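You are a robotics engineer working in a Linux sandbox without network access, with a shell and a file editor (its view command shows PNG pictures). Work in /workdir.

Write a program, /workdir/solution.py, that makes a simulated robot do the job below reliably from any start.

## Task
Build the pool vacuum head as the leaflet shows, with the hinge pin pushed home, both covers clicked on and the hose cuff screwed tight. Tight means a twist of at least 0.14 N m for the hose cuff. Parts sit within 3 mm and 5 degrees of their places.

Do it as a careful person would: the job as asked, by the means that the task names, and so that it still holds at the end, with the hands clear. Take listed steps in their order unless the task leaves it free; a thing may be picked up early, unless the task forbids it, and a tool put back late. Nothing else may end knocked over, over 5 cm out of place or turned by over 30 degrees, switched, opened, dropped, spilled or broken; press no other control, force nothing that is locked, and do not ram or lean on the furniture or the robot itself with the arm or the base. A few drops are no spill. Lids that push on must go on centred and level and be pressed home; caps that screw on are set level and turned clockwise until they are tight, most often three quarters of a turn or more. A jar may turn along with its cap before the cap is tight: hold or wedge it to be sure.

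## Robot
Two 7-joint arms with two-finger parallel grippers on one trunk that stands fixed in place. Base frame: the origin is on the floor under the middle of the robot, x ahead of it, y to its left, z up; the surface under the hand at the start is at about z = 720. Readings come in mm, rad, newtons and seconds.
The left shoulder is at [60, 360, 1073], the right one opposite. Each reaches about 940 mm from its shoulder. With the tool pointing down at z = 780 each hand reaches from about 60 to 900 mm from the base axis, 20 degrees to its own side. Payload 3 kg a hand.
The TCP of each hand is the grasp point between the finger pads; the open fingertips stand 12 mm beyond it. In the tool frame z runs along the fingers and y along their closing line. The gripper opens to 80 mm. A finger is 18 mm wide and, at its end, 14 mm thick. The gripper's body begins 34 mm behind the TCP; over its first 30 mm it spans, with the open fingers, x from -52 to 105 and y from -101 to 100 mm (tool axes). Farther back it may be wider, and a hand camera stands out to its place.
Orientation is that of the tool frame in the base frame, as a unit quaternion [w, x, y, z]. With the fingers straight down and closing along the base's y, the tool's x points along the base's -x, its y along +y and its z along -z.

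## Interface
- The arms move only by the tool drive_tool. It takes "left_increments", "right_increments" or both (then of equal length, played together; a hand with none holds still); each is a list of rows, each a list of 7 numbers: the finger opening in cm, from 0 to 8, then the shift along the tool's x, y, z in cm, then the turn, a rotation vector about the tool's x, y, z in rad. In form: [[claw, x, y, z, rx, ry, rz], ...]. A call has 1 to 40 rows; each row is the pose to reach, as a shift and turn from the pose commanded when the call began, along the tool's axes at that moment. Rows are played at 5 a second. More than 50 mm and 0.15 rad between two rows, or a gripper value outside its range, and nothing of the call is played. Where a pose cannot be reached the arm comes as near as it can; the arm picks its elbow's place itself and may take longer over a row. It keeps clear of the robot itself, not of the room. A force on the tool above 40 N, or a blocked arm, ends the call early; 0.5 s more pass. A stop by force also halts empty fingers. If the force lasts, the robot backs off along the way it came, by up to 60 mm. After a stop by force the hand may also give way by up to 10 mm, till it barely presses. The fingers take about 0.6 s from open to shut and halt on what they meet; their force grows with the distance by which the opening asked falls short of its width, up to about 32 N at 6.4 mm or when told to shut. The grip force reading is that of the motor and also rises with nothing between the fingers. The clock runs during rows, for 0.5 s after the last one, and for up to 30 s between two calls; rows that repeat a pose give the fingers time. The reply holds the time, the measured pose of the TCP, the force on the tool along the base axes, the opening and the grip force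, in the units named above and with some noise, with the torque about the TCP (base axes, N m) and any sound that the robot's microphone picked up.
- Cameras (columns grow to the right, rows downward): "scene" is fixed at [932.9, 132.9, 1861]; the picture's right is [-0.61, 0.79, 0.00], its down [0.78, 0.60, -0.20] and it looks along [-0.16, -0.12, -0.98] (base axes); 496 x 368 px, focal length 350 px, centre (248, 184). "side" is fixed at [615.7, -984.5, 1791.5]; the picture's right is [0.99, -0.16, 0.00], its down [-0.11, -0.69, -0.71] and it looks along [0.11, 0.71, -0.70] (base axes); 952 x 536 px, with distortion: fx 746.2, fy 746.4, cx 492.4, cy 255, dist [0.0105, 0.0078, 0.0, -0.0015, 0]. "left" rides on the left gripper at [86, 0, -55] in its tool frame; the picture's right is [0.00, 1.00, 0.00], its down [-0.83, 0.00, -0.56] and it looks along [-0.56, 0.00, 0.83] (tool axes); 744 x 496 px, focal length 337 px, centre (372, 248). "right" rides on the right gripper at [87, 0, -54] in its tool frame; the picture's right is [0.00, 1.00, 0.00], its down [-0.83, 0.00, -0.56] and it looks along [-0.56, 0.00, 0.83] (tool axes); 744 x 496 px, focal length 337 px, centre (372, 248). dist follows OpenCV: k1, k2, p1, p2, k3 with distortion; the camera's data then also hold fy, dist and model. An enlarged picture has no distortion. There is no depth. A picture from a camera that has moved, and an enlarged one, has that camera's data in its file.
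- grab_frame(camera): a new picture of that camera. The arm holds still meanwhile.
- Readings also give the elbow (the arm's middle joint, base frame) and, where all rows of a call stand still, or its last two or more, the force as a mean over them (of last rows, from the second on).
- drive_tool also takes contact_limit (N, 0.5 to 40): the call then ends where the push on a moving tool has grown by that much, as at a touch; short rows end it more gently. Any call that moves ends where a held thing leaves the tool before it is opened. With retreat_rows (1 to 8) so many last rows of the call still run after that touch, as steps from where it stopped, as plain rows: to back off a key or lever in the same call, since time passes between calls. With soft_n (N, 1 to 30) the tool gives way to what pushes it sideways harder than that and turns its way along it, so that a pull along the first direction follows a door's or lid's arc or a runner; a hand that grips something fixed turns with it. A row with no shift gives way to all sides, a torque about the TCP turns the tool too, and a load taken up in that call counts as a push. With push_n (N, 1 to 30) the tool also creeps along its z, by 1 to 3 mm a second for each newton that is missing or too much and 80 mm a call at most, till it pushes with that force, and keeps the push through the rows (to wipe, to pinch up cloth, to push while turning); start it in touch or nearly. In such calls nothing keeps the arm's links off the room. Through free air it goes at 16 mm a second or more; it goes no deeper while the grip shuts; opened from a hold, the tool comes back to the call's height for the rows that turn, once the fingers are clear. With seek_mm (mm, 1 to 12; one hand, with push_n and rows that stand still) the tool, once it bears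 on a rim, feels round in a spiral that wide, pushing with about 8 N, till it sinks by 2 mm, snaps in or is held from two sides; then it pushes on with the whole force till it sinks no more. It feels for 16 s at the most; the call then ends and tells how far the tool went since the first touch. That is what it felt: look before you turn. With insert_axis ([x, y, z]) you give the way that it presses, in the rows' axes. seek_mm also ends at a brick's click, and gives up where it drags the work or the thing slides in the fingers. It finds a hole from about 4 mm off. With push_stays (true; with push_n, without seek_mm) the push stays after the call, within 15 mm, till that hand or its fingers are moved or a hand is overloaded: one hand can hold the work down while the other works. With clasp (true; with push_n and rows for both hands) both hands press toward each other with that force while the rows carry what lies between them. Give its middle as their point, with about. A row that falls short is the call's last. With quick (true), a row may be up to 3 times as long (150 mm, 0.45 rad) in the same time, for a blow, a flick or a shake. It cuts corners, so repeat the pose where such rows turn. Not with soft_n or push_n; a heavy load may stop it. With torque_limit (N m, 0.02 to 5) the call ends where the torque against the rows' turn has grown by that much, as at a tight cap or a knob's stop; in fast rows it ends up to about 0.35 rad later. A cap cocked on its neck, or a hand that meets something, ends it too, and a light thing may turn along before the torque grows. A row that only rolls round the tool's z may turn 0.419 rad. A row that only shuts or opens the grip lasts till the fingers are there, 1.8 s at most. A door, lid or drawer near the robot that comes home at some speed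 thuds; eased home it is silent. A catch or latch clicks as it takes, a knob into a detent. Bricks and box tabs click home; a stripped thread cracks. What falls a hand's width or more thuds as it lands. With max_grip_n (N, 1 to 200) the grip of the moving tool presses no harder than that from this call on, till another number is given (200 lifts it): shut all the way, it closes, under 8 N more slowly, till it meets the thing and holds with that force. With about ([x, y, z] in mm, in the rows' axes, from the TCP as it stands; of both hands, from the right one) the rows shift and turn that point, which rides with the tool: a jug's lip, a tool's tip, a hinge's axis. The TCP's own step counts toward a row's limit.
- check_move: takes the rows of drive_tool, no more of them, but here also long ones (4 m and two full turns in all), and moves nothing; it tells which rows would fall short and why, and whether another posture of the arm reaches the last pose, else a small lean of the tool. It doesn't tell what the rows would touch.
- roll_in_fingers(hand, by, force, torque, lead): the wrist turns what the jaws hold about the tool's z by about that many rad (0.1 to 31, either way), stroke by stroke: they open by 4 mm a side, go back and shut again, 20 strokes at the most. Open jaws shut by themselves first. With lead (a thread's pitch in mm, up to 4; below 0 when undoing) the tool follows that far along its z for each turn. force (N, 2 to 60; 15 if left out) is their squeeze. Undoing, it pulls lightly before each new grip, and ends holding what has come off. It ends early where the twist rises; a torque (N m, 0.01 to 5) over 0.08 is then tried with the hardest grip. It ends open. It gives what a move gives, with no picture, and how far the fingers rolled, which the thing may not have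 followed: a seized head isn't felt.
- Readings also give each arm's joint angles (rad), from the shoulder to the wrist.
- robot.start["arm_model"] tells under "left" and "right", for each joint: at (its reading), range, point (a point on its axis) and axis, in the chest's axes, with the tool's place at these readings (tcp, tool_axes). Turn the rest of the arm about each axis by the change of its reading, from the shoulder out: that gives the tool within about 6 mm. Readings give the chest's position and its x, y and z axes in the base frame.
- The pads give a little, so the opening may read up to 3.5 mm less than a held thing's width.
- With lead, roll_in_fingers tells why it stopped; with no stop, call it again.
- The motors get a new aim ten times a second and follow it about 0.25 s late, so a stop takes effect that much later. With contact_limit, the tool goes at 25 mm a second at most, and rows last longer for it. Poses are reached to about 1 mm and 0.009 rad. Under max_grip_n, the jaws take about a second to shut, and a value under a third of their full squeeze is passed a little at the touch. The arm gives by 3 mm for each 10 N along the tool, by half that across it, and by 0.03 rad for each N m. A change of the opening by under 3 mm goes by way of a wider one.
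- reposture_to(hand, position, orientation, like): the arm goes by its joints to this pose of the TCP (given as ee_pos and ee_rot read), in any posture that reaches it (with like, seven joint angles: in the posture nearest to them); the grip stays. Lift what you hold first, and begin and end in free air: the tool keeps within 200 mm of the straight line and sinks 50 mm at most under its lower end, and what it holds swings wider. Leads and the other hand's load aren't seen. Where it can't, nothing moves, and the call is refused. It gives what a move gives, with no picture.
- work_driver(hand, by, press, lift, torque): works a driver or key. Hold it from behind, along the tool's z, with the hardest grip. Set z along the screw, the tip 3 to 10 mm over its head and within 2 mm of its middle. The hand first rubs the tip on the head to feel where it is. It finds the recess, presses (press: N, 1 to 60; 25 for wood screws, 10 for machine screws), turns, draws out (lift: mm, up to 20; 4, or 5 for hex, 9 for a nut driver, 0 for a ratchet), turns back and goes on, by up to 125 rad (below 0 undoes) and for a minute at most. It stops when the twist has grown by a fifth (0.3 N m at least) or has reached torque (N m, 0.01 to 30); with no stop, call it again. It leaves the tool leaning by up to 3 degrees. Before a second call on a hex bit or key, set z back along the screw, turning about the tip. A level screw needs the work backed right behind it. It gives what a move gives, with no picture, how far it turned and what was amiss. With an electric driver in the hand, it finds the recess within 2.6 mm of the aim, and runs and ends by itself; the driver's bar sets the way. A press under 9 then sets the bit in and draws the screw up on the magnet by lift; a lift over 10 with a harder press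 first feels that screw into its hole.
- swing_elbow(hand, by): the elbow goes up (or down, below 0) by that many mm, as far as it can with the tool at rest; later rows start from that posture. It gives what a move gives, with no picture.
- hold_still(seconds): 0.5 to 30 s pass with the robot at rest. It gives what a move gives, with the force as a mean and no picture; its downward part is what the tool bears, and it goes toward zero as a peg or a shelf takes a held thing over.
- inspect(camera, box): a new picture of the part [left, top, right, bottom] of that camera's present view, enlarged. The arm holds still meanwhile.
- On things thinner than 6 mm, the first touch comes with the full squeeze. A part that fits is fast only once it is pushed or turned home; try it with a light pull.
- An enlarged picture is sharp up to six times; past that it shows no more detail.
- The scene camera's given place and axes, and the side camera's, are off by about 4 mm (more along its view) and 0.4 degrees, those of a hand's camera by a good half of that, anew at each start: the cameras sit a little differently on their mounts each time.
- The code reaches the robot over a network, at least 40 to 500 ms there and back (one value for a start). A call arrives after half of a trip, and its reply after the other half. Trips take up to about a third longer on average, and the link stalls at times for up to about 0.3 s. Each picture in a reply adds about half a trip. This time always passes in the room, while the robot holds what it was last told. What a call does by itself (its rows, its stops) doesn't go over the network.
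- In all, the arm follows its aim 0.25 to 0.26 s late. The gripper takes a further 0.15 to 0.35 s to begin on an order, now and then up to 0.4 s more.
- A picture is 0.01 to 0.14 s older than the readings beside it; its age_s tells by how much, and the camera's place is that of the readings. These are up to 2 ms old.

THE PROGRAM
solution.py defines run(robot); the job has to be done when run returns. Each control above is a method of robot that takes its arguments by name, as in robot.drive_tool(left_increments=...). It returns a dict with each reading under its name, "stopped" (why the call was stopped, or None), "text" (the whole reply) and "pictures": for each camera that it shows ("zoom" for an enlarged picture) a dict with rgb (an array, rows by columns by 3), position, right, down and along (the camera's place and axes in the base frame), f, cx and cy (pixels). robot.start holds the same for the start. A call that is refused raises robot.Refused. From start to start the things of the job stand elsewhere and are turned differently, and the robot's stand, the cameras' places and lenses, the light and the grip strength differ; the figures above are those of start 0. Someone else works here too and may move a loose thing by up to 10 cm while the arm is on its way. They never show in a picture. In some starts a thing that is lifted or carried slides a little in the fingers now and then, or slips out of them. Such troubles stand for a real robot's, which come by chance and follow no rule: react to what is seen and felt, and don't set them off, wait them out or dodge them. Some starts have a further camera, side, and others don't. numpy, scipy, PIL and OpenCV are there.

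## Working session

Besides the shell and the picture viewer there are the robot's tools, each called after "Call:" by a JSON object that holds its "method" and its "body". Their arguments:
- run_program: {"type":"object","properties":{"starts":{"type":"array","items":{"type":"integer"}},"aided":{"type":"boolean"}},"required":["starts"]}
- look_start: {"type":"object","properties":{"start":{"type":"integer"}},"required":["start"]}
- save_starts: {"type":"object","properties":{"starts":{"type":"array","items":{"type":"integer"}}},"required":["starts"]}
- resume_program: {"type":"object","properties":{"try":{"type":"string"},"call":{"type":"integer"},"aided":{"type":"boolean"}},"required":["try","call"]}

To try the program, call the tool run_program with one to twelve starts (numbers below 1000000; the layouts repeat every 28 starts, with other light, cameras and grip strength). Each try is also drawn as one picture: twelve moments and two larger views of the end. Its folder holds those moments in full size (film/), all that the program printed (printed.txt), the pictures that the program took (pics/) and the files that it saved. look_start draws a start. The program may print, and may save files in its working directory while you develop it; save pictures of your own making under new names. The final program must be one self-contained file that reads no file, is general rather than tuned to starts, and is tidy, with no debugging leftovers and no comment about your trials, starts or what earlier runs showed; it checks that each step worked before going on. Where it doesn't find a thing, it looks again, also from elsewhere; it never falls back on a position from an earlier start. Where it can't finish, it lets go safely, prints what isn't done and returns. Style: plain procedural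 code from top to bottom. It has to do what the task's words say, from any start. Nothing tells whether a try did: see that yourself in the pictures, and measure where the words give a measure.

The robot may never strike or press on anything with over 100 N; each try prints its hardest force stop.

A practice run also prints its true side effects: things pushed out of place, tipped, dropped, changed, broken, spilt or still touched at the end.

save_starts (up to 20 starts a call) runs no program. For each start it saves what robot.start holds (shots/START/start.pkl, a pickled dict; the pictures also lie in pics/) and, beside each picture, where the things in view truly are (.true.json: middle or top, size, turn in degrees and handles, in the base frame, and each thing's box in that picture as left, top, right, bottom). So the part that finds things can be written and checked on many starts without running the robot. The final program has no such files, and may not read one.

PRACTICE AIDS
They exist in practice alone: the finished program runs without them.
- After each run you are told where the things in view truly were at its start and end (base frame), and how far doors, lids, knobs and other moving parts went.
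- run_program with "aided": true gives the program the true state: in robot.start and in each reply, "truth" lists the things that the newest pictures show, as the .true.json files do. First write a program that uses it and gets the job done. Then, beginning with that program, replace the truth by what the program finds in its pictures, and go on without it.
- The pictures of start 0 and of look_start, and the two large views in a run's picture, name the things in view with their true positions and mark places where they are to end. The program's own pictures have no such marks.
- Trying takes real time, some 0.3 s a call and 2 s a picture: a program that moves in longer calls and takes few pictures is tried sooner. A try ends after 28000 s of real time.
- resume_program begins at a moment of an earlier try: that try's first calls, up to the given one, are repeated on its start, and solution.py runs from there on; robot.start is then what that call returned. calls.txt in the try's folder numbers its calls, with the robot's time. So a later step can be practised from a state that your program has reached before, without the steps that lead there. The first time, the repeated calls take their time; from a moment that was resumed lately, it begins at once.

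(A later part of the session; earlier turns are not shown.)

View /workdir/runs/049_start2114/film.png

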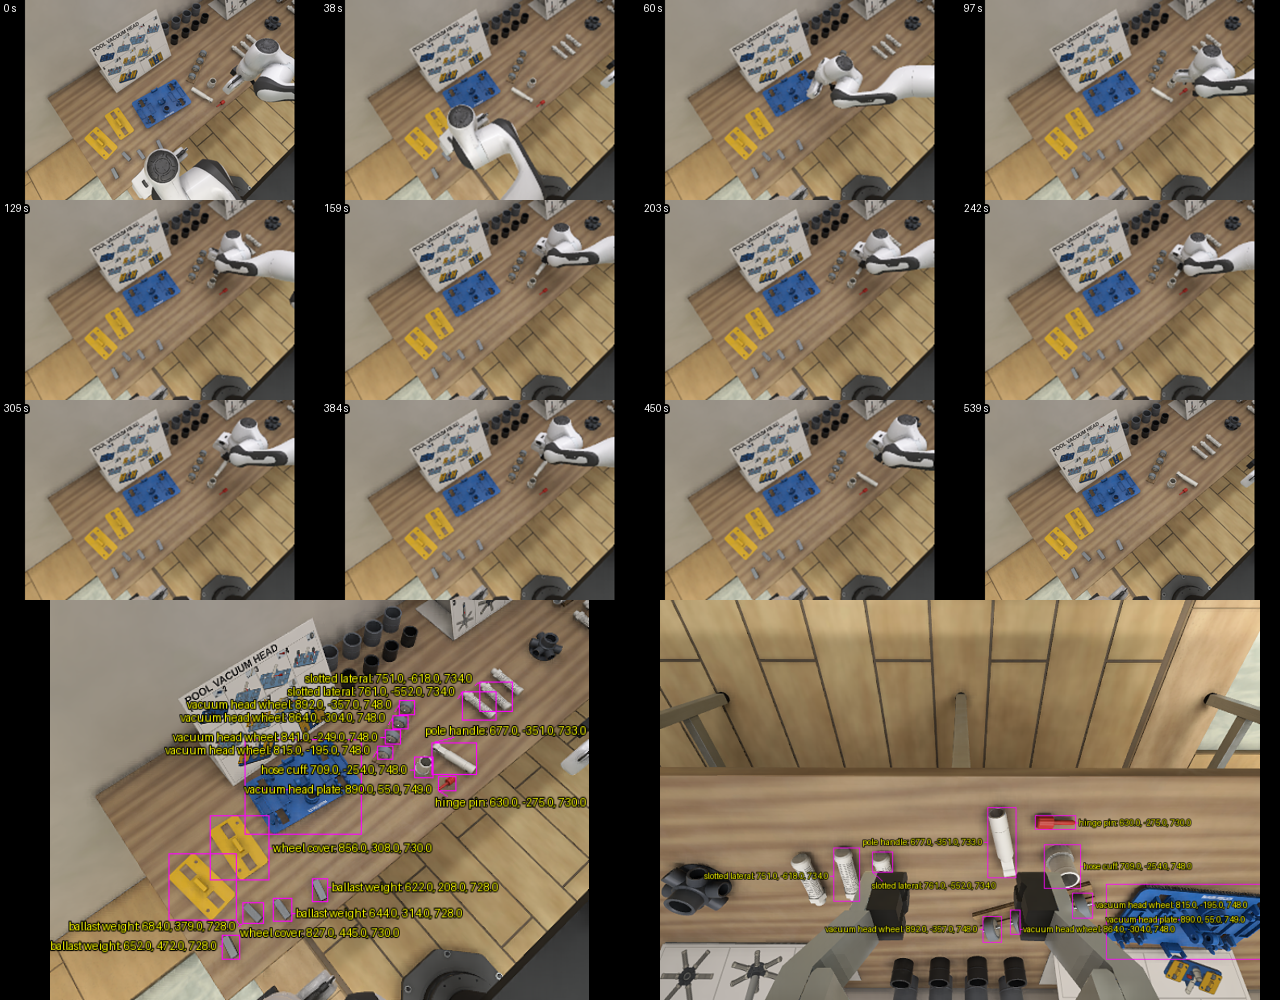

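```bash
cd /workdir && cat src/f_do.py
```

```text
# ---------------------------------------------------------------- Picking and placing

def over(job, thing, grip):
    """The tool's pose over a part, with the fingertips just above it."""
    tool = pose_of(job, thing) @ grip
    top = carry(pose_of(job, thing), SHAPES[thing['kind']]['corners'])[:, 2].max()
    return raised(tool, top + 22 - tool[2, 3])


def holding(job, plan):
    return -5 < job['reading'][plan['hand'] + '_finger_gap'] - plan['width'] < 4


def let_go(job, hand, gap):
    """Opens the fingers and draws them straight up."""
    for thing in things_on(job, hand):
        attach(job, thing, 'table', pose_of(job, thing))
    set_fingers(job, hand, gap)
    move(job, hand, raised(job['aim'][hand], 45), 15)


def locate(job, hand, thing):
    """Takes a picture and measures a resting part in it, and the plate if it is on that."""
    pictures = [take_picture(job, hand)]
    return ((thing['on'] == 'table' or measure(job, pictures, job['plate'], STEADY))
            and measure_resting(job, pictures, thing))


def approach(job, plan):
    """Brings the hand over a part, looking at it from two heights. Tells whether the part is still there."""
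    hand, thing, grip = plan['hand'], plan['thing'], plan['pick'] @ plan['grip']
    make_room(job, hand)
    job['gap'][hand] = min(plan['width'] + PICK_ROOM, 80)
    travel(job, hand, raised(over(job, thing, grip), 70))
    return all(locate(job, hand, thing) and move(job, hand, over(job, thing, grip)) for _ in range(2))


def grasp(job, plan):
    """Comes down on a part and shuts the fingers. Tells whether they hold it."""
    hand, thing, grip = plan['hand'], plan['thing'], plan['pick'] @ plan['grip']
    if not approach(job, plan):
        return False
    plan['origin'] = pose_of(job, thing) @ plan['pick']
    if move(job, hand, pose_of(job, thing) @ grip, contact_limit=5):
        set_fingers(job, hand, 0)
        if holding(job, plan):
            slack = offset(job['tool'][hand], plan['origin'] @ plan['grip']) * (1, 0, 1, 0, 1, 0)
            plan['gripped'] = nudged(np.eye(4), slack) @ inverse(plan['grip'])
            thing.update(on=hand, place=plan['gripped'])
            return True
    let_go(job, hand, plan['width'] + PICK_ROOM)
    if thing is not job['plate']:
        find_again(job, thing)
    return False


def lift(job, plan):
    """Lifts the held part a little, and tells whether it comes free."""
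    hand, start = plan['hand'], job['aim'][plan['hand']]
    if move(job, hand, raised(start, 16), 8) and job['reading'][hand + '_mean force'][2] > -3:
        return holding(job, plan)
    if holding(job, plan):
        move(job, hand, start, contact_limit=8)
    return False


def lower(job, hand):
    """Lowers what the hand holds till it rests on something."""
    for thing in things_on(job, hand):
        height = height_of(job, thing['kind'], pose_of(job, thing))
        move(job, hand, raised(job['aim'][hand], -height - 2), contact_limit=4)


def set_down(job, plan, goal):
    """Lowers the held part onto the table and looks at how it lies. One that is stuck or lost is just let go."""
    hand, thing = plan['hand'], plan['thing']
    if holding(job, plan) and lift(job, plan):
        travel(job, hand, raised(goal @ inverse(thing['place']), 25))
        if holding(job, plan):
            lower(job, hand)
    held = holding(job, plan)
    let_go(job, hand, plan['width'] + PICK_ROOM)
    if held:
        find_again(job, thing)
    else:
        forget(job, thing)


def shift_plate(job, press_pin=False):
    """Slides the plate, held by its hinge, toward home. Tells whether it did.

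    With the pin in, that grip presses it home, and the fingers' gap shows that it is.
    """
    plate, path, seat = job['plate'], plate_path(job), SEATS['pin'][0]
    pin = next((thing for thing in job['things'] if thing['kind'] == 'pin' and started_in(job, thing, seat)), None)
    short, choices = (seat_error(job, pin, seat)[0], GRIPS['pinned plate']) if pin else (0, GRIPS['plate'])
    plan = (len(path) > 3 or press_pin) and short < 9.5 and plan_move(job, plate, [(0, path[-1])], choices)
    if not plan:
        return False
    plan['pick'] = frame(-short / 2 * Y) @ plan['pick']
    if not grasp(job, plan):
        forget(job, plate)
        return True
    hand, path = plan['hand'], [pose @ plan['grip'] for pose in plate_path(job)]
    if pin and job['reading'][hand + '_finger_gap'] < plan['width'] + 1:
        pin.update(on='plate', place=frame(seat), pressed=True)
    drive(job, hand, [raised(pose, 3) for pose in path] + path[-1:] * 3, contact_limit=12)
    let_go(job, hand, plan['width'] + PICK_ROOM)
    plate['place'] = on_table(job, *stance(plate['place']))
    if not measure(job, [take_picture(job, hand)], plate, STEADY):
        forget(job, plate)
    return True


def draw_nearer(job, cover, whim):
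    """Slides a cover that lies too far out to be gripped toward the robot, with the fingertips lightly on its top."""
    pull = frame(-80 * X)
    plan = plan_move(job, cover, [(0, pull @ pose_of(job, cover))], TOUCHES, whim)
    if plan and approach(job, plan):
        hand = plan['hand']
        if not move(job, hand, raised(pose_of(job, cover) @ plan['pick'] @ plan['grip'], -10), 2.5, contact_limit=3):
            move(job, hand, pull @ job['aim'][hand], 5, push_n=4, insert_axis=(-Z @ job['aim'][hand][:3, :3]).tolist())
        move(job, hand, raised(job['aim'][hand], 45), 15)


def make_way(job, thing, whim):
    """For want of a way to the seat: shifts the plate, or sets aside what blocks that, the part, or a neighbour."""
    if shift_plate(job):
        return
    others = [other for other in loose_parts(job) if other is not thing]
    blocking = [other for other in others
                if room_beside(on_table(job, *HOME), cloud_of([(other['kind'], other['place'])])) < 30]
    near = [other for other in others if np.linalg.norm(middle_of(job, other) - middle_of(job, thing)) < 120]
    plan = next((plan for other in blocking + [thing] + near if (plan := plan_aside(job, other, whim))), None)
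    if plan and grasp(job, plan):
        set_down(job, plan, plan['goal'])
        return
    if not plan and thing['kind'] == 'cover' and middle_of(job, thing)[0] > HOME[0] + 150:
        draw_nearer(job, thing, whim)
    survey(job)


# ---------------------------------------------------------------- Seating the parts

# Aims beside the seat, tried in turn. The pin gets the first two only: it shows too little of how it lies in the hand.
MISSES = 1.4 * np.array([0 * X, 0 * X, Y, -Y, X, -X])


def place_on_plate(job, thing):
    """A part's pose in the plate's frame, taking the twin that is turned least."""
    alike = inverse(pose_of(job, job['plate'])) @ pose_of(job, thing) @ TWINS[thing['kind']]
    return untwisted(thing['kind'], alike[np.einsum('kii->k', alike).argmax()], np.eye(4))


def seat_error(job, thing, seat):
    """How far a part is short of its seat, on the whole and at its worst corner, and how far beside its way in."""
    kind, place = thing['kind'], place_on_plate(job, thing)
    points, way = np.vstack([SHAPES[kind]['middle'], SHAPES[kind]['corners']]), unit(ENTRY[kind])
    shifts = carry(place, points) - points - seat
    beside = np.linalg.norm(np.cross(shifts[0], way)) if apart(place, np.eye(4))[1] < 15 else np.inf
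    return shifts[0] @ way, (shifts @ way).max(), beside


def sits_in(job, thing, seat):
    short, proud, beside = seat_error(job, thing, seat)
    return -10 < short < 2.8 and proud < 4.2 and beside < 3 and (thing['kind'] not in PRESSED or 'pressed' in thing)


def started_in(job, thing, seat):
    """Whether a pin or cover has begun its way in, so that it only needs a push. A pin sags till it is through."""
    kind, (short, _, beside) = thing['kind'], seat_error(job, thing, seat)
    return kind in PRESSED and -3 < short < np.linalg.norm(ENTRY[kind]) - 6 and beside < (6 if kind == 'pin' else 3.5)


def tool_for(job, plan, seat, shift):
    return pose_of(job, job['plate']) @ frame(seat + shift) @ plan['put'] @ inverse(plan['thing']['place'])


def way_to_seat(job, plan, seat):
    """The stops on the way to over the seat. A wheel keeps over the plate's middle line, where it cannot fall far."""
    hand, thing = plan['hand'], plan['thing']
    above, y = ENTRY[thing['kind']] + 20 * Z, np.clip(place_on_plate(job, thing)[1, 3], -180, 180)
    ends = (y, seat[1] + np.clip(y - seat[1], -30, 30)) if thing['kind'] == 'wheel' else ()
    stops = [lifted_clear(job, hand, tool_for(job, plan, (0, end, seat[2]), above)) for end in ends]
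    return [stop for stop in stops if strain(job, hand, stop) < np.inf] + [tool_for(job, plan, seat, above)]


def measure_both(job, plan):
    """Measures the plate and the held part in one picture, and tells whether both are there."""
    if not holding(job, plan):
        return False
    picture = take_picture(job, plan['hand'])
    if not measure(job, [picture], job['plate'], STEADY):
        forget(job, job['plate'])
        return False
    return measure_held(job, picture, plan)


def line_up(job, plan, seat):
    """Brings the held part to where its way into the seat begins. Tells whether it got there."""
    hand, entry = plan['hand'], ENTRY[plan['thing']['kind']]
    for _ in range(4):
        if not measure_both(job, plan):
            return False
        goal = tool_for(job, plan, seat, entry)
        near = (apart(job['tool'][hand], goal) < (2.5, 2)).all()
        if not move(job, hand, goal, contact_limit=4):
            return False
        if near:
            break
    return True


def straighten(job, plan, seat):
    """Sets a held part that has begun its way in square to that way, at the depth that it has."""
    hand, thing, plate = plan['hand'], plan['thing'], pose_of(job, job['plate'])
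    square = frame(seat + seat_error(job, thing, seat)[0] * unit(ENTRY[thing['kind']]))
    move(job, hand, plate @ square @ inverse(plate @ place_on_plate(job, thing)) @ job['tool'][hand], contact_limit=4)


def push_in(job, plan, seat):
    """Moves the held part along its way into the seat. Tells whether it went far enough to be let go."""
    hand, thing = plan['hand'], plan['thing']
    kind = thing['kind']
    extra, force, slack = PRESS[kind]
    way, release = pose_of(job, job['plate'])[:3, :3] @ unit(ENTRY[kind]), np.linalg.norm(RELEASE[kind])
    for stage in (29, 20, release - extra) if kind == 'pin' else (release - extra,):
        goal = frame(min(0, stage - seat_error(job, thing, seat)[0]) * way) @ job['aim'][hand]
        if kind == 'pin':   # it has to bear down a little, or it lifts the plate and drags it along
            goal = raised(goal, GIVE * (job['reading'][hand + '_force'][2] - 1.5))
        free = move(job, hand, goal, 2.5, contact_limit=force)
        if kind == 'cover' and ('snap' in job['reading']['text'] or not free and plan['pushes']):
            thing['pressed'] = True
        if not measure_both(job, plan) or seat_error(job, thing, seat)[0] > max(stage + 2.5, release + slack + 1):
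            return False
    return True


def put_in(job, plan, seat):
    """Takes the held part to its seat and pushes it in. Tells whether it may be let go there."""
    hand, kind = plan['hand'], plan['thing']['kind']
    plan['pushes'] = started_in(job, plan['thing'], seat)
    if plan['pushes']:
        straighten(job, plan, seat)
        return push_in(job, plan, seat)
    if not (lift(job, plan) and travel(job, hand, *way_to_seat(job, plan, seat))):
        return False
    for miss in MISSES[:2] if kind == 'pin' else MISSES:
        if not line_up(job, plan, seat + miss):
            return False
        start = job['aim'][hand]
        if push_in(job, plan, seat):
            return True
        move(job, hand, start, 10)
    return False


def leave(job, plan, seat):
    """Lets go of the part in its seat, and looks at how it lies."""
    hand, thing = plan['hand'], plan['thing']
    let_go(job, hand, plan['width'] + RELEASE_ROOM)
    attach(job, thing, 'plate', raised(pose_of(job, thing), -np.linalg.norm(RELEASE[thing['kind']])))
    job['gap'][hand] = 70
    move(job, hand, raised(job['aim'][hand], 5))
    if not (locate(job, hand, thing) and (sits_in(job, thing, seat) or started_in(job, thing, seat))):
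        inspect(job)


def give_up(job, plan):
    """Returns the held part to the table, near where it came from, and looks everything over."""
    thing = plan['thing']
    if holding(job, plan) and 'plate' in lacking(job) and lift(job, plan):
        find_plate(job, take_round(job, SURVEYS[0]))
    here = carry(plan['origin'], SHAPES[thing['kind']]['middle'])
    set_down(job, plan, free_place(job, thing, plan['origin'][:3, :3], here))
    survey(job)


def install(job, kind, seat, whim):
    """One attempt to get a part of this kind into the seat. Parts that have gone astray go first."""
    spare = [thing for thing in job['things']
             if thing['kind'] == kind and not any(sits_in(job, thing, other) for other in SEATS[kind])]
    spare = ([thing for thing in spare if started_in(job, thing, seat)]
             or [thing for thing in spare if thing['on'] == 'plate' or creeps(thing)] or spare)
    if kind == 'pin' and started_in(job, spare[0], seat) and shift_plate(job, press_pin=True):
        return
    goal = pose_of(job, job['plate']) @ frame(seat + RELEASE[kind])
    plans = [plan for thing in spare if (plan := plan_move(job, thing, [(0, goal)], GRIPS[kind], whim))]
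    plan = min(plans, key=lambda plan: plan['cost'], default=None)
    if not plan:
        make_way(job, spare[0], whim)
    elif not grasp(job, plan):
        survey(job)
    elif put_in(job, plan, seat):
        leave(job, plan, seat)
    else:
        give_up(job, plan)


def empty_seats(job):
    return [(kind, seat) for kind, seats in SEATS.items() for seat in seats
            if not any(thing['kind'] == kind and sits_in(job, thing, seat) for thing in job['things'])]


def assemble(job, last_kind):
    """Fills the seats in the leaflet's order, up to those of this kind."""
    kinds, attempts = list(SEATS)[:list(SEATS).index(last_kind) + 1], []
    find_all(job)
    while steps := [step for step in empty_seats(job) if step[0] in kinds]:
        if attempts.count(steps[0]) > 11:
            raise Unfinished(f'the {steps[0][0]} does not go into its seat')
        install(job, *steps[0], 3 * attempts.count(steps[0]))
        attempts.append(steps[0])
        find_all(job)


# ---------------------------------------------------------------- Screwing

def cuff_grip(job, hand, roll):
    """The tool upright on the cuff, at this roll from the middle of the wrist's range."""
    spot = carry(pose_of(job, job['plate']), SEATS['cuff'][0] + 41 * Z)
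    heading, present = wrist_roll(job, hand, frame(spot, DOWN))
    return frame(spot, turn(Z, heading - present + roll) @ DOWN)


def screw_stroke(job, hand):
    """Turns the gripped cuff clockwise and gives the twist at the end.

    The arm backs off where the twist stops it, so the rest of the way goes in small steps.
    """
    start = job['aim'][hand]
    if not drive(job, hand, [start @ spin(Z, 10 * k) for k in range(1, 23)], push_n=6, torque_limit=0.2):
        for _ in range(14):
            drive(job, hand, [job['aim'][hand] @ spin(Z, 3)] * 3, push_n=6)
            if job['reading'][hand + '_wrist_torque'][2] > 0.33:
                break
    return job['reading'][hand + '_wrist_torque'][2]


def screw_tight(job):
    """Screws the cuff on, stroke by stroke. Tells whether the twist shows it tight."""
    hand, tight = min(SIDE, key=lambda hand: strain(job, hand, cuff_grip(job, hand, 0))), False
    if strain(job, hand, cuff_grip(job, hand, 0)) > 1 and shift_plate(job):
        return False
    make_room(job, hand)
    job['gap'][hand] = 50
    travel(job, hand, raised(cuff_grip(job, hand, 115), 40))
    for _ in range(8):
        if not (measure(job, [take_picture(job, hand)], job['plate'], STEADY)
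                and move(job, hand, cuff_grip(job, hand, 115), contact_limit=5)
                and 33 < set_fingers(job, hand, 0) < 42):
            break
        tight = screw_stroke(job, hand) > 0.28
        set_fingers(job, hand, 50)
        if tight:
            break
        move(job, hand, cuff_grip(job, hand, 115))
    let_go(job, hand, 50)
    one_of(job, 'cuff')['place'] = frame(SEATS['cuff'][0] - (THREAD if tight else THREAD / 2) * Z)
    return tight


# ---------------------------------------------------------------- The job

def begin(robot):
    start = robot.start
    tools = {hand: tool_pose(start, hand) for hand in SIDE}
    mounts = {hand: inverse(tools[hand]) @ listed_camera(start['pictures'][hand]) for hand in SIDE}
    return {'robot': robot, 'reading': start, 'chest': np.array(start['chest position']), 'table': 720.0,
            'tool': tools, 'aim': dict(tools), 'gap': dict.fromkeys(SIDE, 80), 'mount': mounts, 'wood': {},
            'plate': {'kind': 'plate', 'on': 'table', 'place': np.eye(4)},
            'posture': {hand: list(start[hand + '_joint angles']) for hand in SIDE},
            'things': [], 'rest': [], 'begun': False, 'tight': False, 'chance': np.random.default_rng(0)}


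def build(job):
    find_all(job)
    job['rest'] = [('rest', on_table(job, *stance(pose))) for kind, pose in others_than(job, None) if kind == 'wheel']
    for _ in range(3):
        shift_plate(job)
        if not lacking(job):
            break
        find_all(job)
    for hand in SIDE:
        if not any(calibrate(job, hand) or survey(job) for _ in range(3)):
            raise Unfinished('cannot measure the plate')
    job['begun'] = True
    assemble(job, 'weight')
    inspect(job)
    for _ in range(6):
        assemble(job, 'cuff')
        job['tight'] = job['tight'] or screw_tight(job)
        inspect(job)
        if not lacking(job) and not empty_seats(job):
            job['tight'] = job['tight'] and seat_error(job, one_of(job, 'cuff'), SEATS['cuff'][0])[0] < -THREAD / 2
            if job['tight']:
                return
    raise Unfinished('the last look does not show the head finished')


def run(robot):
    job = begin(robot)
    try:
        build(job)
    except (Unfinished, robot.Refused) as reason:
        left = [f'fit a {kind}' for kind, _ in empty_seats(job)] + ([] if job['tight'] else ['tighten the cuff'])
        print(f'Not done: {reason}. Left to do: {", ".join(left)}.')
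        for hand in SIDE:
            if job['gap'][hand] == 0:
                lower(job, hand)
                let_go(job, hand, job['reading'][hand + '_finger_gap'] + PICK_ROOM)
    for hand in SIDE:
        park(job, hand)
```

```bash
cd /workdir && cat src/e_plan.py
```

```text
# ---------------------------------------------------------------- Choosing hand and grip

PICK_ROOM, RELEASE_ROOM = 14, 7
FRONT = 555   # the table's near edge
HOME = np.array([660, -10, 0])   # x, y and heading at which both hands reach all of the plate


def cloud_of(parts):
    return np.vstack([np.zeros((0, 3))] + [carry(pose, np.vstack([SHAPES[kind]['skin'], SHAPES[kind]['points']]))
                                           for kind, pose in parts])


def clearance(tool, gap, cloud):
    """How near the hand comes to any of the points."""
    shape = hand_shape(round(gap))
    local = carry(inverse(tool), cloud)
    local = local[(abs(local[:, :2]) < 115).all(1) & (local[:, 2] < 22)]
    return min((local @ planes[:, :3].T + planes[:, 3]).max(1).min(initial=10) for planes in shape['planes'])


def crowding(job, tool, gap, cloud, own):
    """How close the hand comes, on its way down, to the table and the cloud. It must not touch its own part either."""
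    room = headroom(carry(tool, hand_shape(round(gap))['corners']), job['table']).min()
    for height in (0, 12, 28, 50):
        if room > 1.5:
            room = min(room, clearance(raised(tool, height), gap, cloud))
        if room <= 1.5 or clearance(raised(tool, height), gap, own) < 1:
            return np.inf
    return max(0, 8 - room) ** 2 / 8


def strains(job, tools):
    """How awkward each tool pose is for either arm; infinite where the hand would be in the table."""
    lowest = tools[..., 2, 3] + (tools[..., 2, :3] @ hand_shape(0)['corners'].T).min(-1)
    return np.where(lowest < job['table'] + 1.5, np.inf, [strain(job, hand, tools) for hand in SIDE])


def plan_move(job, thing, goals, choices, whim=0):
    """The easiest way to take a part to one of the (cost, pose) goals: hand, grip, and the part's twin at either end.

    A part at the edge of reach may be picked a little askew; the fingers turn it straight as they shut.
    The whim adds chance to the costs, so that a way that has failed is not chosen again and again.
    """
    kind, start = thing['kind'], pose_of(job, thing)
    centre = centre_frame(kind, start, LEVEL)
    ends = [(10 * bool(skew), centre @ spin(Z, skew) @ inverse(centre) @ start) for skew in (0, -12, 12)], goals
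    holds = TWINS[kind] @ np.array([tool for _, tool, _ in choices])[:, None]
    cloud = cloud_of(job['rest'] + [(other['kind'], pose_of(job, other)) for other in job['things']
                                    if other is not thing and other['on'] != kind])
    riders = [(other['kind'], other['place']) for other in things_on(job, kind) if other['kind'] != 'pin']
    own = cloud_of([(kind, np.eye(4))] + riders)
    costs = [np.concatenate([cost + strains(job, pose @ holds) for cost, pose in end], 2) for end in ends]
    fixed = [cost if clearance(tool, width + RELEASE_ROOM, own) > 1 else np.inf for cost, tool, width in choices]
    fixed, checked = fixed + job['chance'].uniform(0, whim, (2, len(choices))), set()
    totals = fixed + sum(cost.min(2) for cost in costs)
    while totals.min() < np.inf and len(checked) < 5000:
        arm, grip = np.unravel_index(totals.argmin(), totals.shape)
        (_, tool, width), ways = choices[grip], [cost[arm, grip].argmin() for cost in costs]
        twins = [TWINS[kind][way % len(TWINS[kind])] for way in ways]
        poses = [end[way // len(TWINS[kind])][1] @ twin for end, way, twin in zip(ends, ways, twins)]
        end = next((end for end in (0, 1) if (end, grip, ways[end]) not in checked), None)
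        if end is None:
            return {'hand': list(SIDE)[arm], 'thing': thing, 'grip': tool, 'width': width, 'cost': totals[arm, grip],
                    'pick': inverse(start) @ poses[0], 'put': twins[1], 'goal': poses[1]}
        checked.add((end, grip, ways[end]))
        costs[end][:, grip, ways[end]] += crowding(job, poses[end] @ tool, width + (PICK_ROOM, RELEASE_ROOM)[end],
                                                   cloud, carry((start, poses[1])[end], own))
        totals[:, grip] = fixed[:, grip] + sum(cost[:, grip].min(1) for cost in costs)
    return None


def on_table(job, x, y, heading):
    return frame((x, y, job['table']), turn(Z, heading))


def stance(pose):
    return np.array([*pose[:2, 3], np.degrees(np.arctan2(pose[1, 0], pose[0, 0]))])


def room_beside(plate, points):
    """How far the nearest of the points is from the plate, and from where the handle reaches beyond it."""
    flat = carry(inverse(plate), points)[:, :2]
    return np.minimum((abs(flat) - (90, 150)).max(1), (abs(flat - (64, 0)) - (64, 14)).max(1)).min(initial=99)


def loose_parts(job):
    return [thing for thing in things_on(job, 'table') if thing is not job['plate']]


def plate_path(job):
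    """Small steps, clear of the loose parts and the wheels' rest, that take the plate as near to home as it gets."""
    obstacles = job['rest'] + [(thing['kind'], thing['place']) for thing in loose_parts(job)]
    edges = np.vstack([carry(pose, np.vstack([SHAPES[kind]['corners'], SHAPES[kind]['points'][::6]]))
                       for kind, pose in obstacles])
    origin = stance(pose_of(job, job['plate']))

    def place(cell):
        return on_table(job, *(origin + np.multiply(cell, (5, 5, 2))))

    @lru_cache(None)
    def room(cell):
        return room_beside(place(cell), edges)

    def cost(cell):
        away = np.linalg.norm((origin + np.multiply(cell, (5, 5, 2)) - HOME) * (1, 1, 2))
        overhang = FRONT - carry(place(cell), rectangle(-90, 90, -150, 150, 0))[:, 0].min()
        return away + 2 * max(0, 45 - room(cell)) + 30 * max(0, 30 - room(cell)) + 3 * max(0, overhang)

    paths, frontier = {(0, 0, 0): [place((0, 0, 0))]}, [(0, 0, 0)]
    for _ in range(1500):
        if not frontier or cost(frontier[0]) < 4.1:
            break
        cell = frontier.pop(0)
        for step in product((-1, 0, 1), repeat=3):
            near = tuple(np.add(cell, step))
            if near not in paths and room(near) >= min(14, room(cell)):
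                paths[near] = paths[cell] + [place(near)]
                insort(frontier, near, key=cost)
    return paths[min(paths, key=cost)]


def free_place(job, thing, rotation, near):
    """A pose on the table close to a given spot, with room for the part and out of the plate's way."""
    kind = thing['kind']
    taken = KDTree(cloud_of(others_than(job, thing) + job['rest'] + [('plate', on_table(job, *HOME))])[:, :2])
    spots = np.array(list(product(range(630, 840, 15), range(-380, 461, 15), [0])))
    lying = resting(kind, rotation, np.zeros(2), job['table'] + 1)
    poses = np.array([frame(spot) for spot in spots]) @ lying
    points = spots[:, None, :2] + carry(lying, SHAPES[kind]['skin'][:80])[:, :2]
    room = np.minimum(taken.query(points, distance_upper_bound=50)[0], points[..., 0] - FRONT).min(1)
    reach = np.min([np.linalg.norm(from_shoulder(job, hand, spots)[:, :2], axis=1) for hand in SIDE], 0)
    costs = np.linalg.norm(spots[:, :2] - near[:2], axis=1) + 20 * np.maximum(40 - room, 0) + 5 * np.maximum(reach, 720)
    if thing['on'] in SIDE:
        costs += 10 * np.minimum(strain(job, thing['on'], poses @ inverse(thing['place'])), 100)
    return poses[costs.argmin()]


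def righted(kind, rotation, share):
    """The rotation, tilted by a share of the way to how the part stands when it is built in."""
    ups = TWINS[kind][:, 2, :3] @ rotation.T
    up = ups[ups[:, 2].argmax()]
    return turn(unit(np.cross(up, Z) + 1e-6 * X), share * np.degrees(np.arccos(min(up[2], 1)))) @ rotation


def plan_aside(job, thing, whim):
    """A way to take a part to a free spot at either end of the plate, turned as nearly upright as one grip allows."""
    kind, pose, goals = thing['kind'], pose_of(job, thing), []
    for share, heading, y in product((1, 0.8, 0.62, 0.45, 0.3, 0), (0, 90, 180, 270), (-260, 260)):
        goal = free_place(job, thing, turn(Z, heading) @ righted(kind, pose[:3, :3], share), np.array([680, y]))
        goals.append((80 * (1 - share) + apart(pose, goal)[0] / 50, goal))
    return plan_move(job, thing, goals, GRIPS[kind] + SPARE_GRIPS[kind], whim)
```

```bash
cd /workdir && cat src/d_find.py
```

```text
# ---------------------------------------------------------------- Keeping track of the parts
# A thing has a kind, is on the table, on the plate or in a hand, and has its place in the frame of that.

COUNTS = {'plate': 1, **{kind: len(seats) for kind, seats in SEATS.items()}}
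MATCH = 0.45
# How far off a part may be from where it is thought to be: shifts along, and turns about, three axes.
STEADY = [(2, 2, 0.3, 0.1, 0.1, 1), (6, 6, 0.5, 0.3, 0.3, 3)]
LYING = [(4, 4, 0.15, 0.2, 0.2, 5), (12, 12, 0.4, 0.6, 0.6, 15)]
ASKEW = [(4, 4, 2, 2, 2, 5), (10, 10, 6, 8, 8, 15)]
HELD = [(0.5, 0.8, 0.5, 0.5, 0.5, 0.7), (0.5, 0.8, 5, 0.5, 0.7, 0.7), (3, 0.8, 4, 1.5, 6, 1.5), (8, 1, 10, 4, 18, 4)]
SET_DOWN = {'handle': (2, 1, 1, 3, 2, 2), 'pin': (0.5, 3, 0.5, 0.5, 0.5, 0.5), 'wheel': (2, 1, 3, 3, 3, 3),
            'weight': (1.5, 1.5, 3, 6, 6, 3), 'cover': (1, 1, 3, 2, 2, 1), 'cuff': (1, 1, 2, 3, 3, 3)}
# Rounds of views that cover the table, as (hand, x, y, heading); later rounds look from elsewhere.
SURVEYS = [[('left', 640, 260, 0), ('right', 640, -260, 0)],
           [('left', 700, 380, -20), ('left', 600, 90, 0), ('right', 700, -360, 20), ('right', 600, -90, 0)],
           [('left', 660, 200, 70), ('left', 700, 250, -80), ('right', 660, -200, -70), ('right', 700, -250, 80)]]


class Unfinished(Exception):
    """The job cannot go on."""


def base_of(job, on):
    if on in SIDE:
        return job['tool'][on]
    return pose_of(job, job['plate']) if on == 'plate' else np.eye(4)


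def pose_of(job, thing):
    return base_of(job, thing['on']) @ thing['place']


def middle_of(job, thing):
    return carry(pose_of(job, thing), SHAPES[thing['kind']]['middle'])


def height_of(job, kind, pose):
    """How far a part's lowest point is above the table."""
    return carry(pose, SHAPES[kind]['corners'])[:, 2].min() - job['table']


def attach(job, thing, on, pose):
    thing.update(on=on, place=inverse(base_of(job, on)) @ pose)


def things_on(job, on):
    return [thing for thing in job['things'] if thing['on'] == on]


def one_of(job, kind):
    return next(thing for thing in job['things'] if thing['kind'] == kind)


def others_than(job, thing):
    return [(other['kind'], pose_of(job, other)) for other in job['things'] if other is not thing]


def forget(job, thing):
    job['things'] = [other for other in job['things'] if other is not thing]


def lacking(job):
    have = [thing['kind'] for thing in job['things']]
    return [kind for kind, count in COUNTS.items() if have.count(kind) < count]


def over_plate(job, point):
    return (abs(carry(inverse(pose_of(job, job['plate'])), point)[:2]) < (90, 150)).all()


def measure(job, pictures, thing, spreads, axes=LEVEL):
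    """Corrects a thing's place by the pictures, and tells whether it is there.

    The spreads grow wider. A wider one has to match clearly better; the widest is tried only if no other matches.
    """
    kind, start, others, needed = thing['kind'], pose_of(job, thing), others_than(job, thing), MATCH
    for spread in spreads:
        if needed == MATCH or needed < 0.9 and spread is not spreads[-1]:
            pose, share = fit_edges(pictures, kind, start, spread, others, axes)
            if share > needed and any(colour_share(picture, kind, pose, others) > 0.55 for picture in pictures):
                attach(job, thing, thing['on'], pose)
                needed = share + 0.1
    return needed > MATCH


def creeps(thing):
    """Whether it is a wheel that lies on the table on the end of its axle, where it seldom stays still."""
    return thing['kind'] == 'wheel' and thing['on'] == 'table' and abs(thing['place'][2, 1]) > 0.5


def catch_up(job, pictures, wheel):
    """Looks for a creeping wheel round about where it was."""
    fits = [fit_edges(pictures, 'wheel', frame(shift) @ wheel['place'], ASKEW[1], others_than(job, wheel))
            for shift in (0 * X, *25 * spokes(Z, 8))]
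    pose, share = max(fits, key=lambda fit: fit[1])
    if share > 0.55:
        wheel['place'] = pose
    return share > 0.55


def measure_resting(job, pictures, thing):
    kind = thing['kind']
    if thing['on'] == 'table' and kind == 'wheel':
        return (not creeps(thing) or catch_up(job, pictures, thing)) and measure(job, pictures, thing, ASKEW)
    if thing['on'] == 'table':
        return measure(job, pictures, thing, LYING)
    spreads = np.outer((0.25, 1, 3), SET_DOWN[kind])[len(pictures) > 1:].tolist()
    return measure(job, pictures, thing, spreads, pose_of(job, job['plate'])[:3, :3])


def measure_held(job, picture, plan):
    """Measures a part in the fingers. One picture tells little of its distance, so that counts only after a slip."""
    thing = plan['thing']
    thing['place'] = plan['gripped']
    if not measure(job, [picture], thing, HELD, picture['tool'][:3, :3]):
        return False
    middle, was = (carry(place, SHAPES[thing['kind']]['middle']) for place in (thing['place'], plan['gripped']))
    ray = unit(middle - job['mount'][picture['hand']][:3, 3])
    along = (middle - was) @ ray
    if np.linalg.norm(middle - was - along * ray) < 1.5:
        thing['place'] = frame(-0.85 * along * ray) @ thing['place']
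    else:
        plan['gripped'] = thing['place']
    return True


def known_outlines(job, picture, kinds=SEATS):
    """The pixels that the known parts of these kinds account for."""
    known = np.zeros(picture['size'][::-1], np.uint8)
    for kind, pose in others_than(job, None):
        if kind in kinds:
            known |= outline(picture, SHAPES[kind], pose)
    return known > 0


def find_plate(job, pictures):
    """Looks for the plate, with whatever sits on it."""
    plate, found = job['plate'], []
    kinds = {'plate'} | {thing['kind'] for thing in things_on(job, 'plate')}
    for picture in pictures:
        mask = np.any([picture['sure'][kind] for kind in kinds], axis=0) & picture['area']
        for match, pose in guess_poses(picture, 'plate', mask, job['table']):
            plate['place'] = pose
            pose, share = fit_edges([picture], 'plate', pose, LYING[0], others_than(job, plate))
            found.append((match + share, pose))
    score, pose = max(found, key=lambda sighting: sighting[0], default=(0, plate['place']))
    plate['place'] = pose
    if score > 1.25:
        job['things'].append(plate)


def find_level(job, pictures):
    """Looks for the lacking parts where they lie level on the table. Gives those that it finds."""
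    found, added = [], []
    for picture, kind in product(pictures, lacking(job)):
        mask = picture['sure'][kind] & picture['area'] & ~known_outlines(job, picture)
        floor, spread = (job['table'] + 5, ASKEW[0]) if kind == 'wheel' else (job['table'], LYING[0])
        for match, pose in guess_poses(picture, kind, mask, floor):
            pose, share = fit_edges([picture], kind, pose, spread, others_than(job, None))
            found.append((match + share, {'kind': kind, 'on': 'table', 'place': pose}, picture))
    for score, thing, picture in sorted(found, key=lambda sighting: -sighting[0]):
        drawn = outline(picture, SHAPES[thing['kind']], thing['place']) > 0
        if score > 1.25 and thing['kind'] in lacking(job) and known_outlines(job, picture)[drawn].mean() < 0.45:
            job['things'].append(thing)
            added.append(thing)
    return added


def votes_for(job, pictures, kind):
    """For each pixel: 1 if it has the part's colour, -1 if it has not, and 0 if a known part may be the reason."""
    votes = []
    for picture in pictures:
        known, alike = (cv2.dilate(known_outlines(job, picture, kinds).astype(np.uint8), np.ones((5, 5))) > 0
                        for kinds in (SEATS, GREY if kind in GREY else [kind]))
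        votes.append(np.float32(np.where(picture['sure'][kind], 1.0 * ~alike, -1.0 * ~known) * picture['open area']))
    return votes


def fit_tumbled(job, pictures, kind, pose):
    """Fits a rough pose to the pictures. A wheel may creep on between them; then only the last one counts."""
    others = others_than(job, None)
    for spread in ((4, 4, 4, 8, 8, 8), (2, 2, 2, 4, 4, 4)):
        pose, share = fit_edges(pictures, kind, pose, spread, others)
    height = height_of(job, kind, pose)
    if kind == 'wheel' and share < 0.7 and -10 < height < 6:
        last, last_share = fit_edges(pictures[-1:], kind, raised(pose, -height), (5, 5, 0.5, 5, 5, 8), others)
        if last_share > 0.72:
            return last, 0.7
    return pose, share


def find_tumbled(job, kind, spot, guesses=()):
    """Looks closely at a spot for a part that lies any way up, or on other things."""
    pictures, found = look_round(job, spot, 150 + 1.5 * SHAPES[kind]['radius']), []
    votes = votes_for(job, pictures, kind)
    for guess in [*guesses, *tumbled_poses(pictures, votes, kind, spot, job['table'])] if pictures else ():
        pose, share = fit_tumbled(job, pictures, kind, guess)
        middle = carry(pose, SHAPES[kind]['middle'])
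        on = 'plate' if over_plate(job, middle) else 'table'
        if -3 < height_of(job, kind, pose) < 70 and headroom(middle, job['table']) > 0:
            found.append((share, support(pictures, votes, carry(pose, SHAPES[kind]['skin'][:300])), on, pose))
    share, backing, *place = max(found, key=lambda sighting: sighting[0] + sighting[1] / 2, default=(0, 0))
    if share > 0.5 and backing > max(0.15, 1 - share):
        job['things'].append({'kind': kind})
        attach(job, job['things'][-1], *place)


def find_again(job, thing):
    forget(job, thing)
    find_tumbled(job, thing['kind'], middle_of(job, thing), [pose_of(job, thing)])


def covered(job, thing):
    """Whether a part's middle lies under a cover."""
    middles = [carry(inverse(pose), middle_of(job, thing)) for kind, pose in others_than(job, thing) if kind == 'cover']
    return any(abs(x) < 100 and abs(y) < 60 and z < 0 for x, y, z in middles)


def inspect(job):
    """Measures the plate and the parts on it from several sides, and forgets what is not there."""
    pictures = look_round(job, middle_of(job, job['plate']), 250)
    if not measure(job, pictures, job['plate'], STEADY):
        forget(job, job['plate'])
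        return
    for thing in things_on(job, 'plate'):
        if not (covered(job, thing) or measure_resting(job, pictures, thing)):
            forget(job, thing)


def take_round(job, views):
    pictures = []
    for hand, x, y, heading in views:
        if abs(y) < 230 or abs(job['aim']['left' if hand == 'right' else 'right'][1, 3]) < 230:
            make_room(job, hand)
        travel(job, hand, frame((x, y, job['table'] + 290), turn(Z, heading) @ DOWN))
        pictures.append(take_picture(job, hand))
    return pictures


def survey(job):
    """Checks that the plate and all parts are where they were, and searches for those that are not.

    Till the work has begun, all parts lie level.
    """
    pictures = []
    for views in SURVEYS:
        fresh = take_round(job, views)
        for thing in () if pictures else things_on(job, 'table'):
            if not any(measure(job, [picture], thing, LYING[:1]) for picture in fresh):
                forget(job, thing)
        pictures += fresh
        if 'plate' in lacking(job):
            find_plate(job, fresh)
        if 'plate' in lacking(job):
            continue
        for thing in find_level(job, fresh):
            if job['begun']:
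                find_again(job, thing)
        for kind in lacking(job) if job['begun'] or views is not SURVEYS[0] else ():
            votes = votes_for(job, pictures, kind)
            for spot in likely_spots(pictures, votes, job['table'], SHAPES[kind]['radius'] + 20):
                if kind in lacking(job):
                    find_tumbled(job, kind, spot)
        if not lacking(job):
            break
    if 'plate' not in lacking(job) and things_on(job, 'plate'):
        inspect(job)


def find_all(job):
    for _ in range(3):
        if lacking(job):
            survey(job)
    if lacking(job):
        raise Unfinished('cannot find the ' + ' and the '.join(lacking(job)))


def calibrate(job, hand):
    """Measures how the camera really sits on the hand, and the table's height, from views round the plate."""
    plate, pictures = job['plate'], []
    make_room(job, hand)
    target = carry(plate['place'], (0, 40 * SIDE[hand], 20))
    for heading, pitch, distance in ((0, 0, 260), (0, 25, 240), (70, 0, 220), (0, -20, 200), (-70, 0, 220)):
        travel(job, hand, view_of(job, hand, target, distance, heading - 30 * SIDE[hand], pitch))
        pictures.append(take_picture(job, hand))
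    for spread in ((3, 3, 3, 0.1, 0.1, 1), (1, 1, 3, 0.1, 0.1, 0.3)):
        pose, share = fit_edges(pictures, 'plate', plate['place'], spread, others_than(job, plate),
                                mount_spread=(2, 2, 3, 0.3, 0.3, 0.3))
    if share < 0.5:
        return False
    for thing in job['things']:
        thing['place'] = raised(thing['place'], pose[2, 3] - job['table'])
    plate['place'], job['table'] = pose, pose[2, 3]
    job['mount'][hand] = inverse(pictures[0]['tool']) @ pictures[0]['camera']
    return True
```

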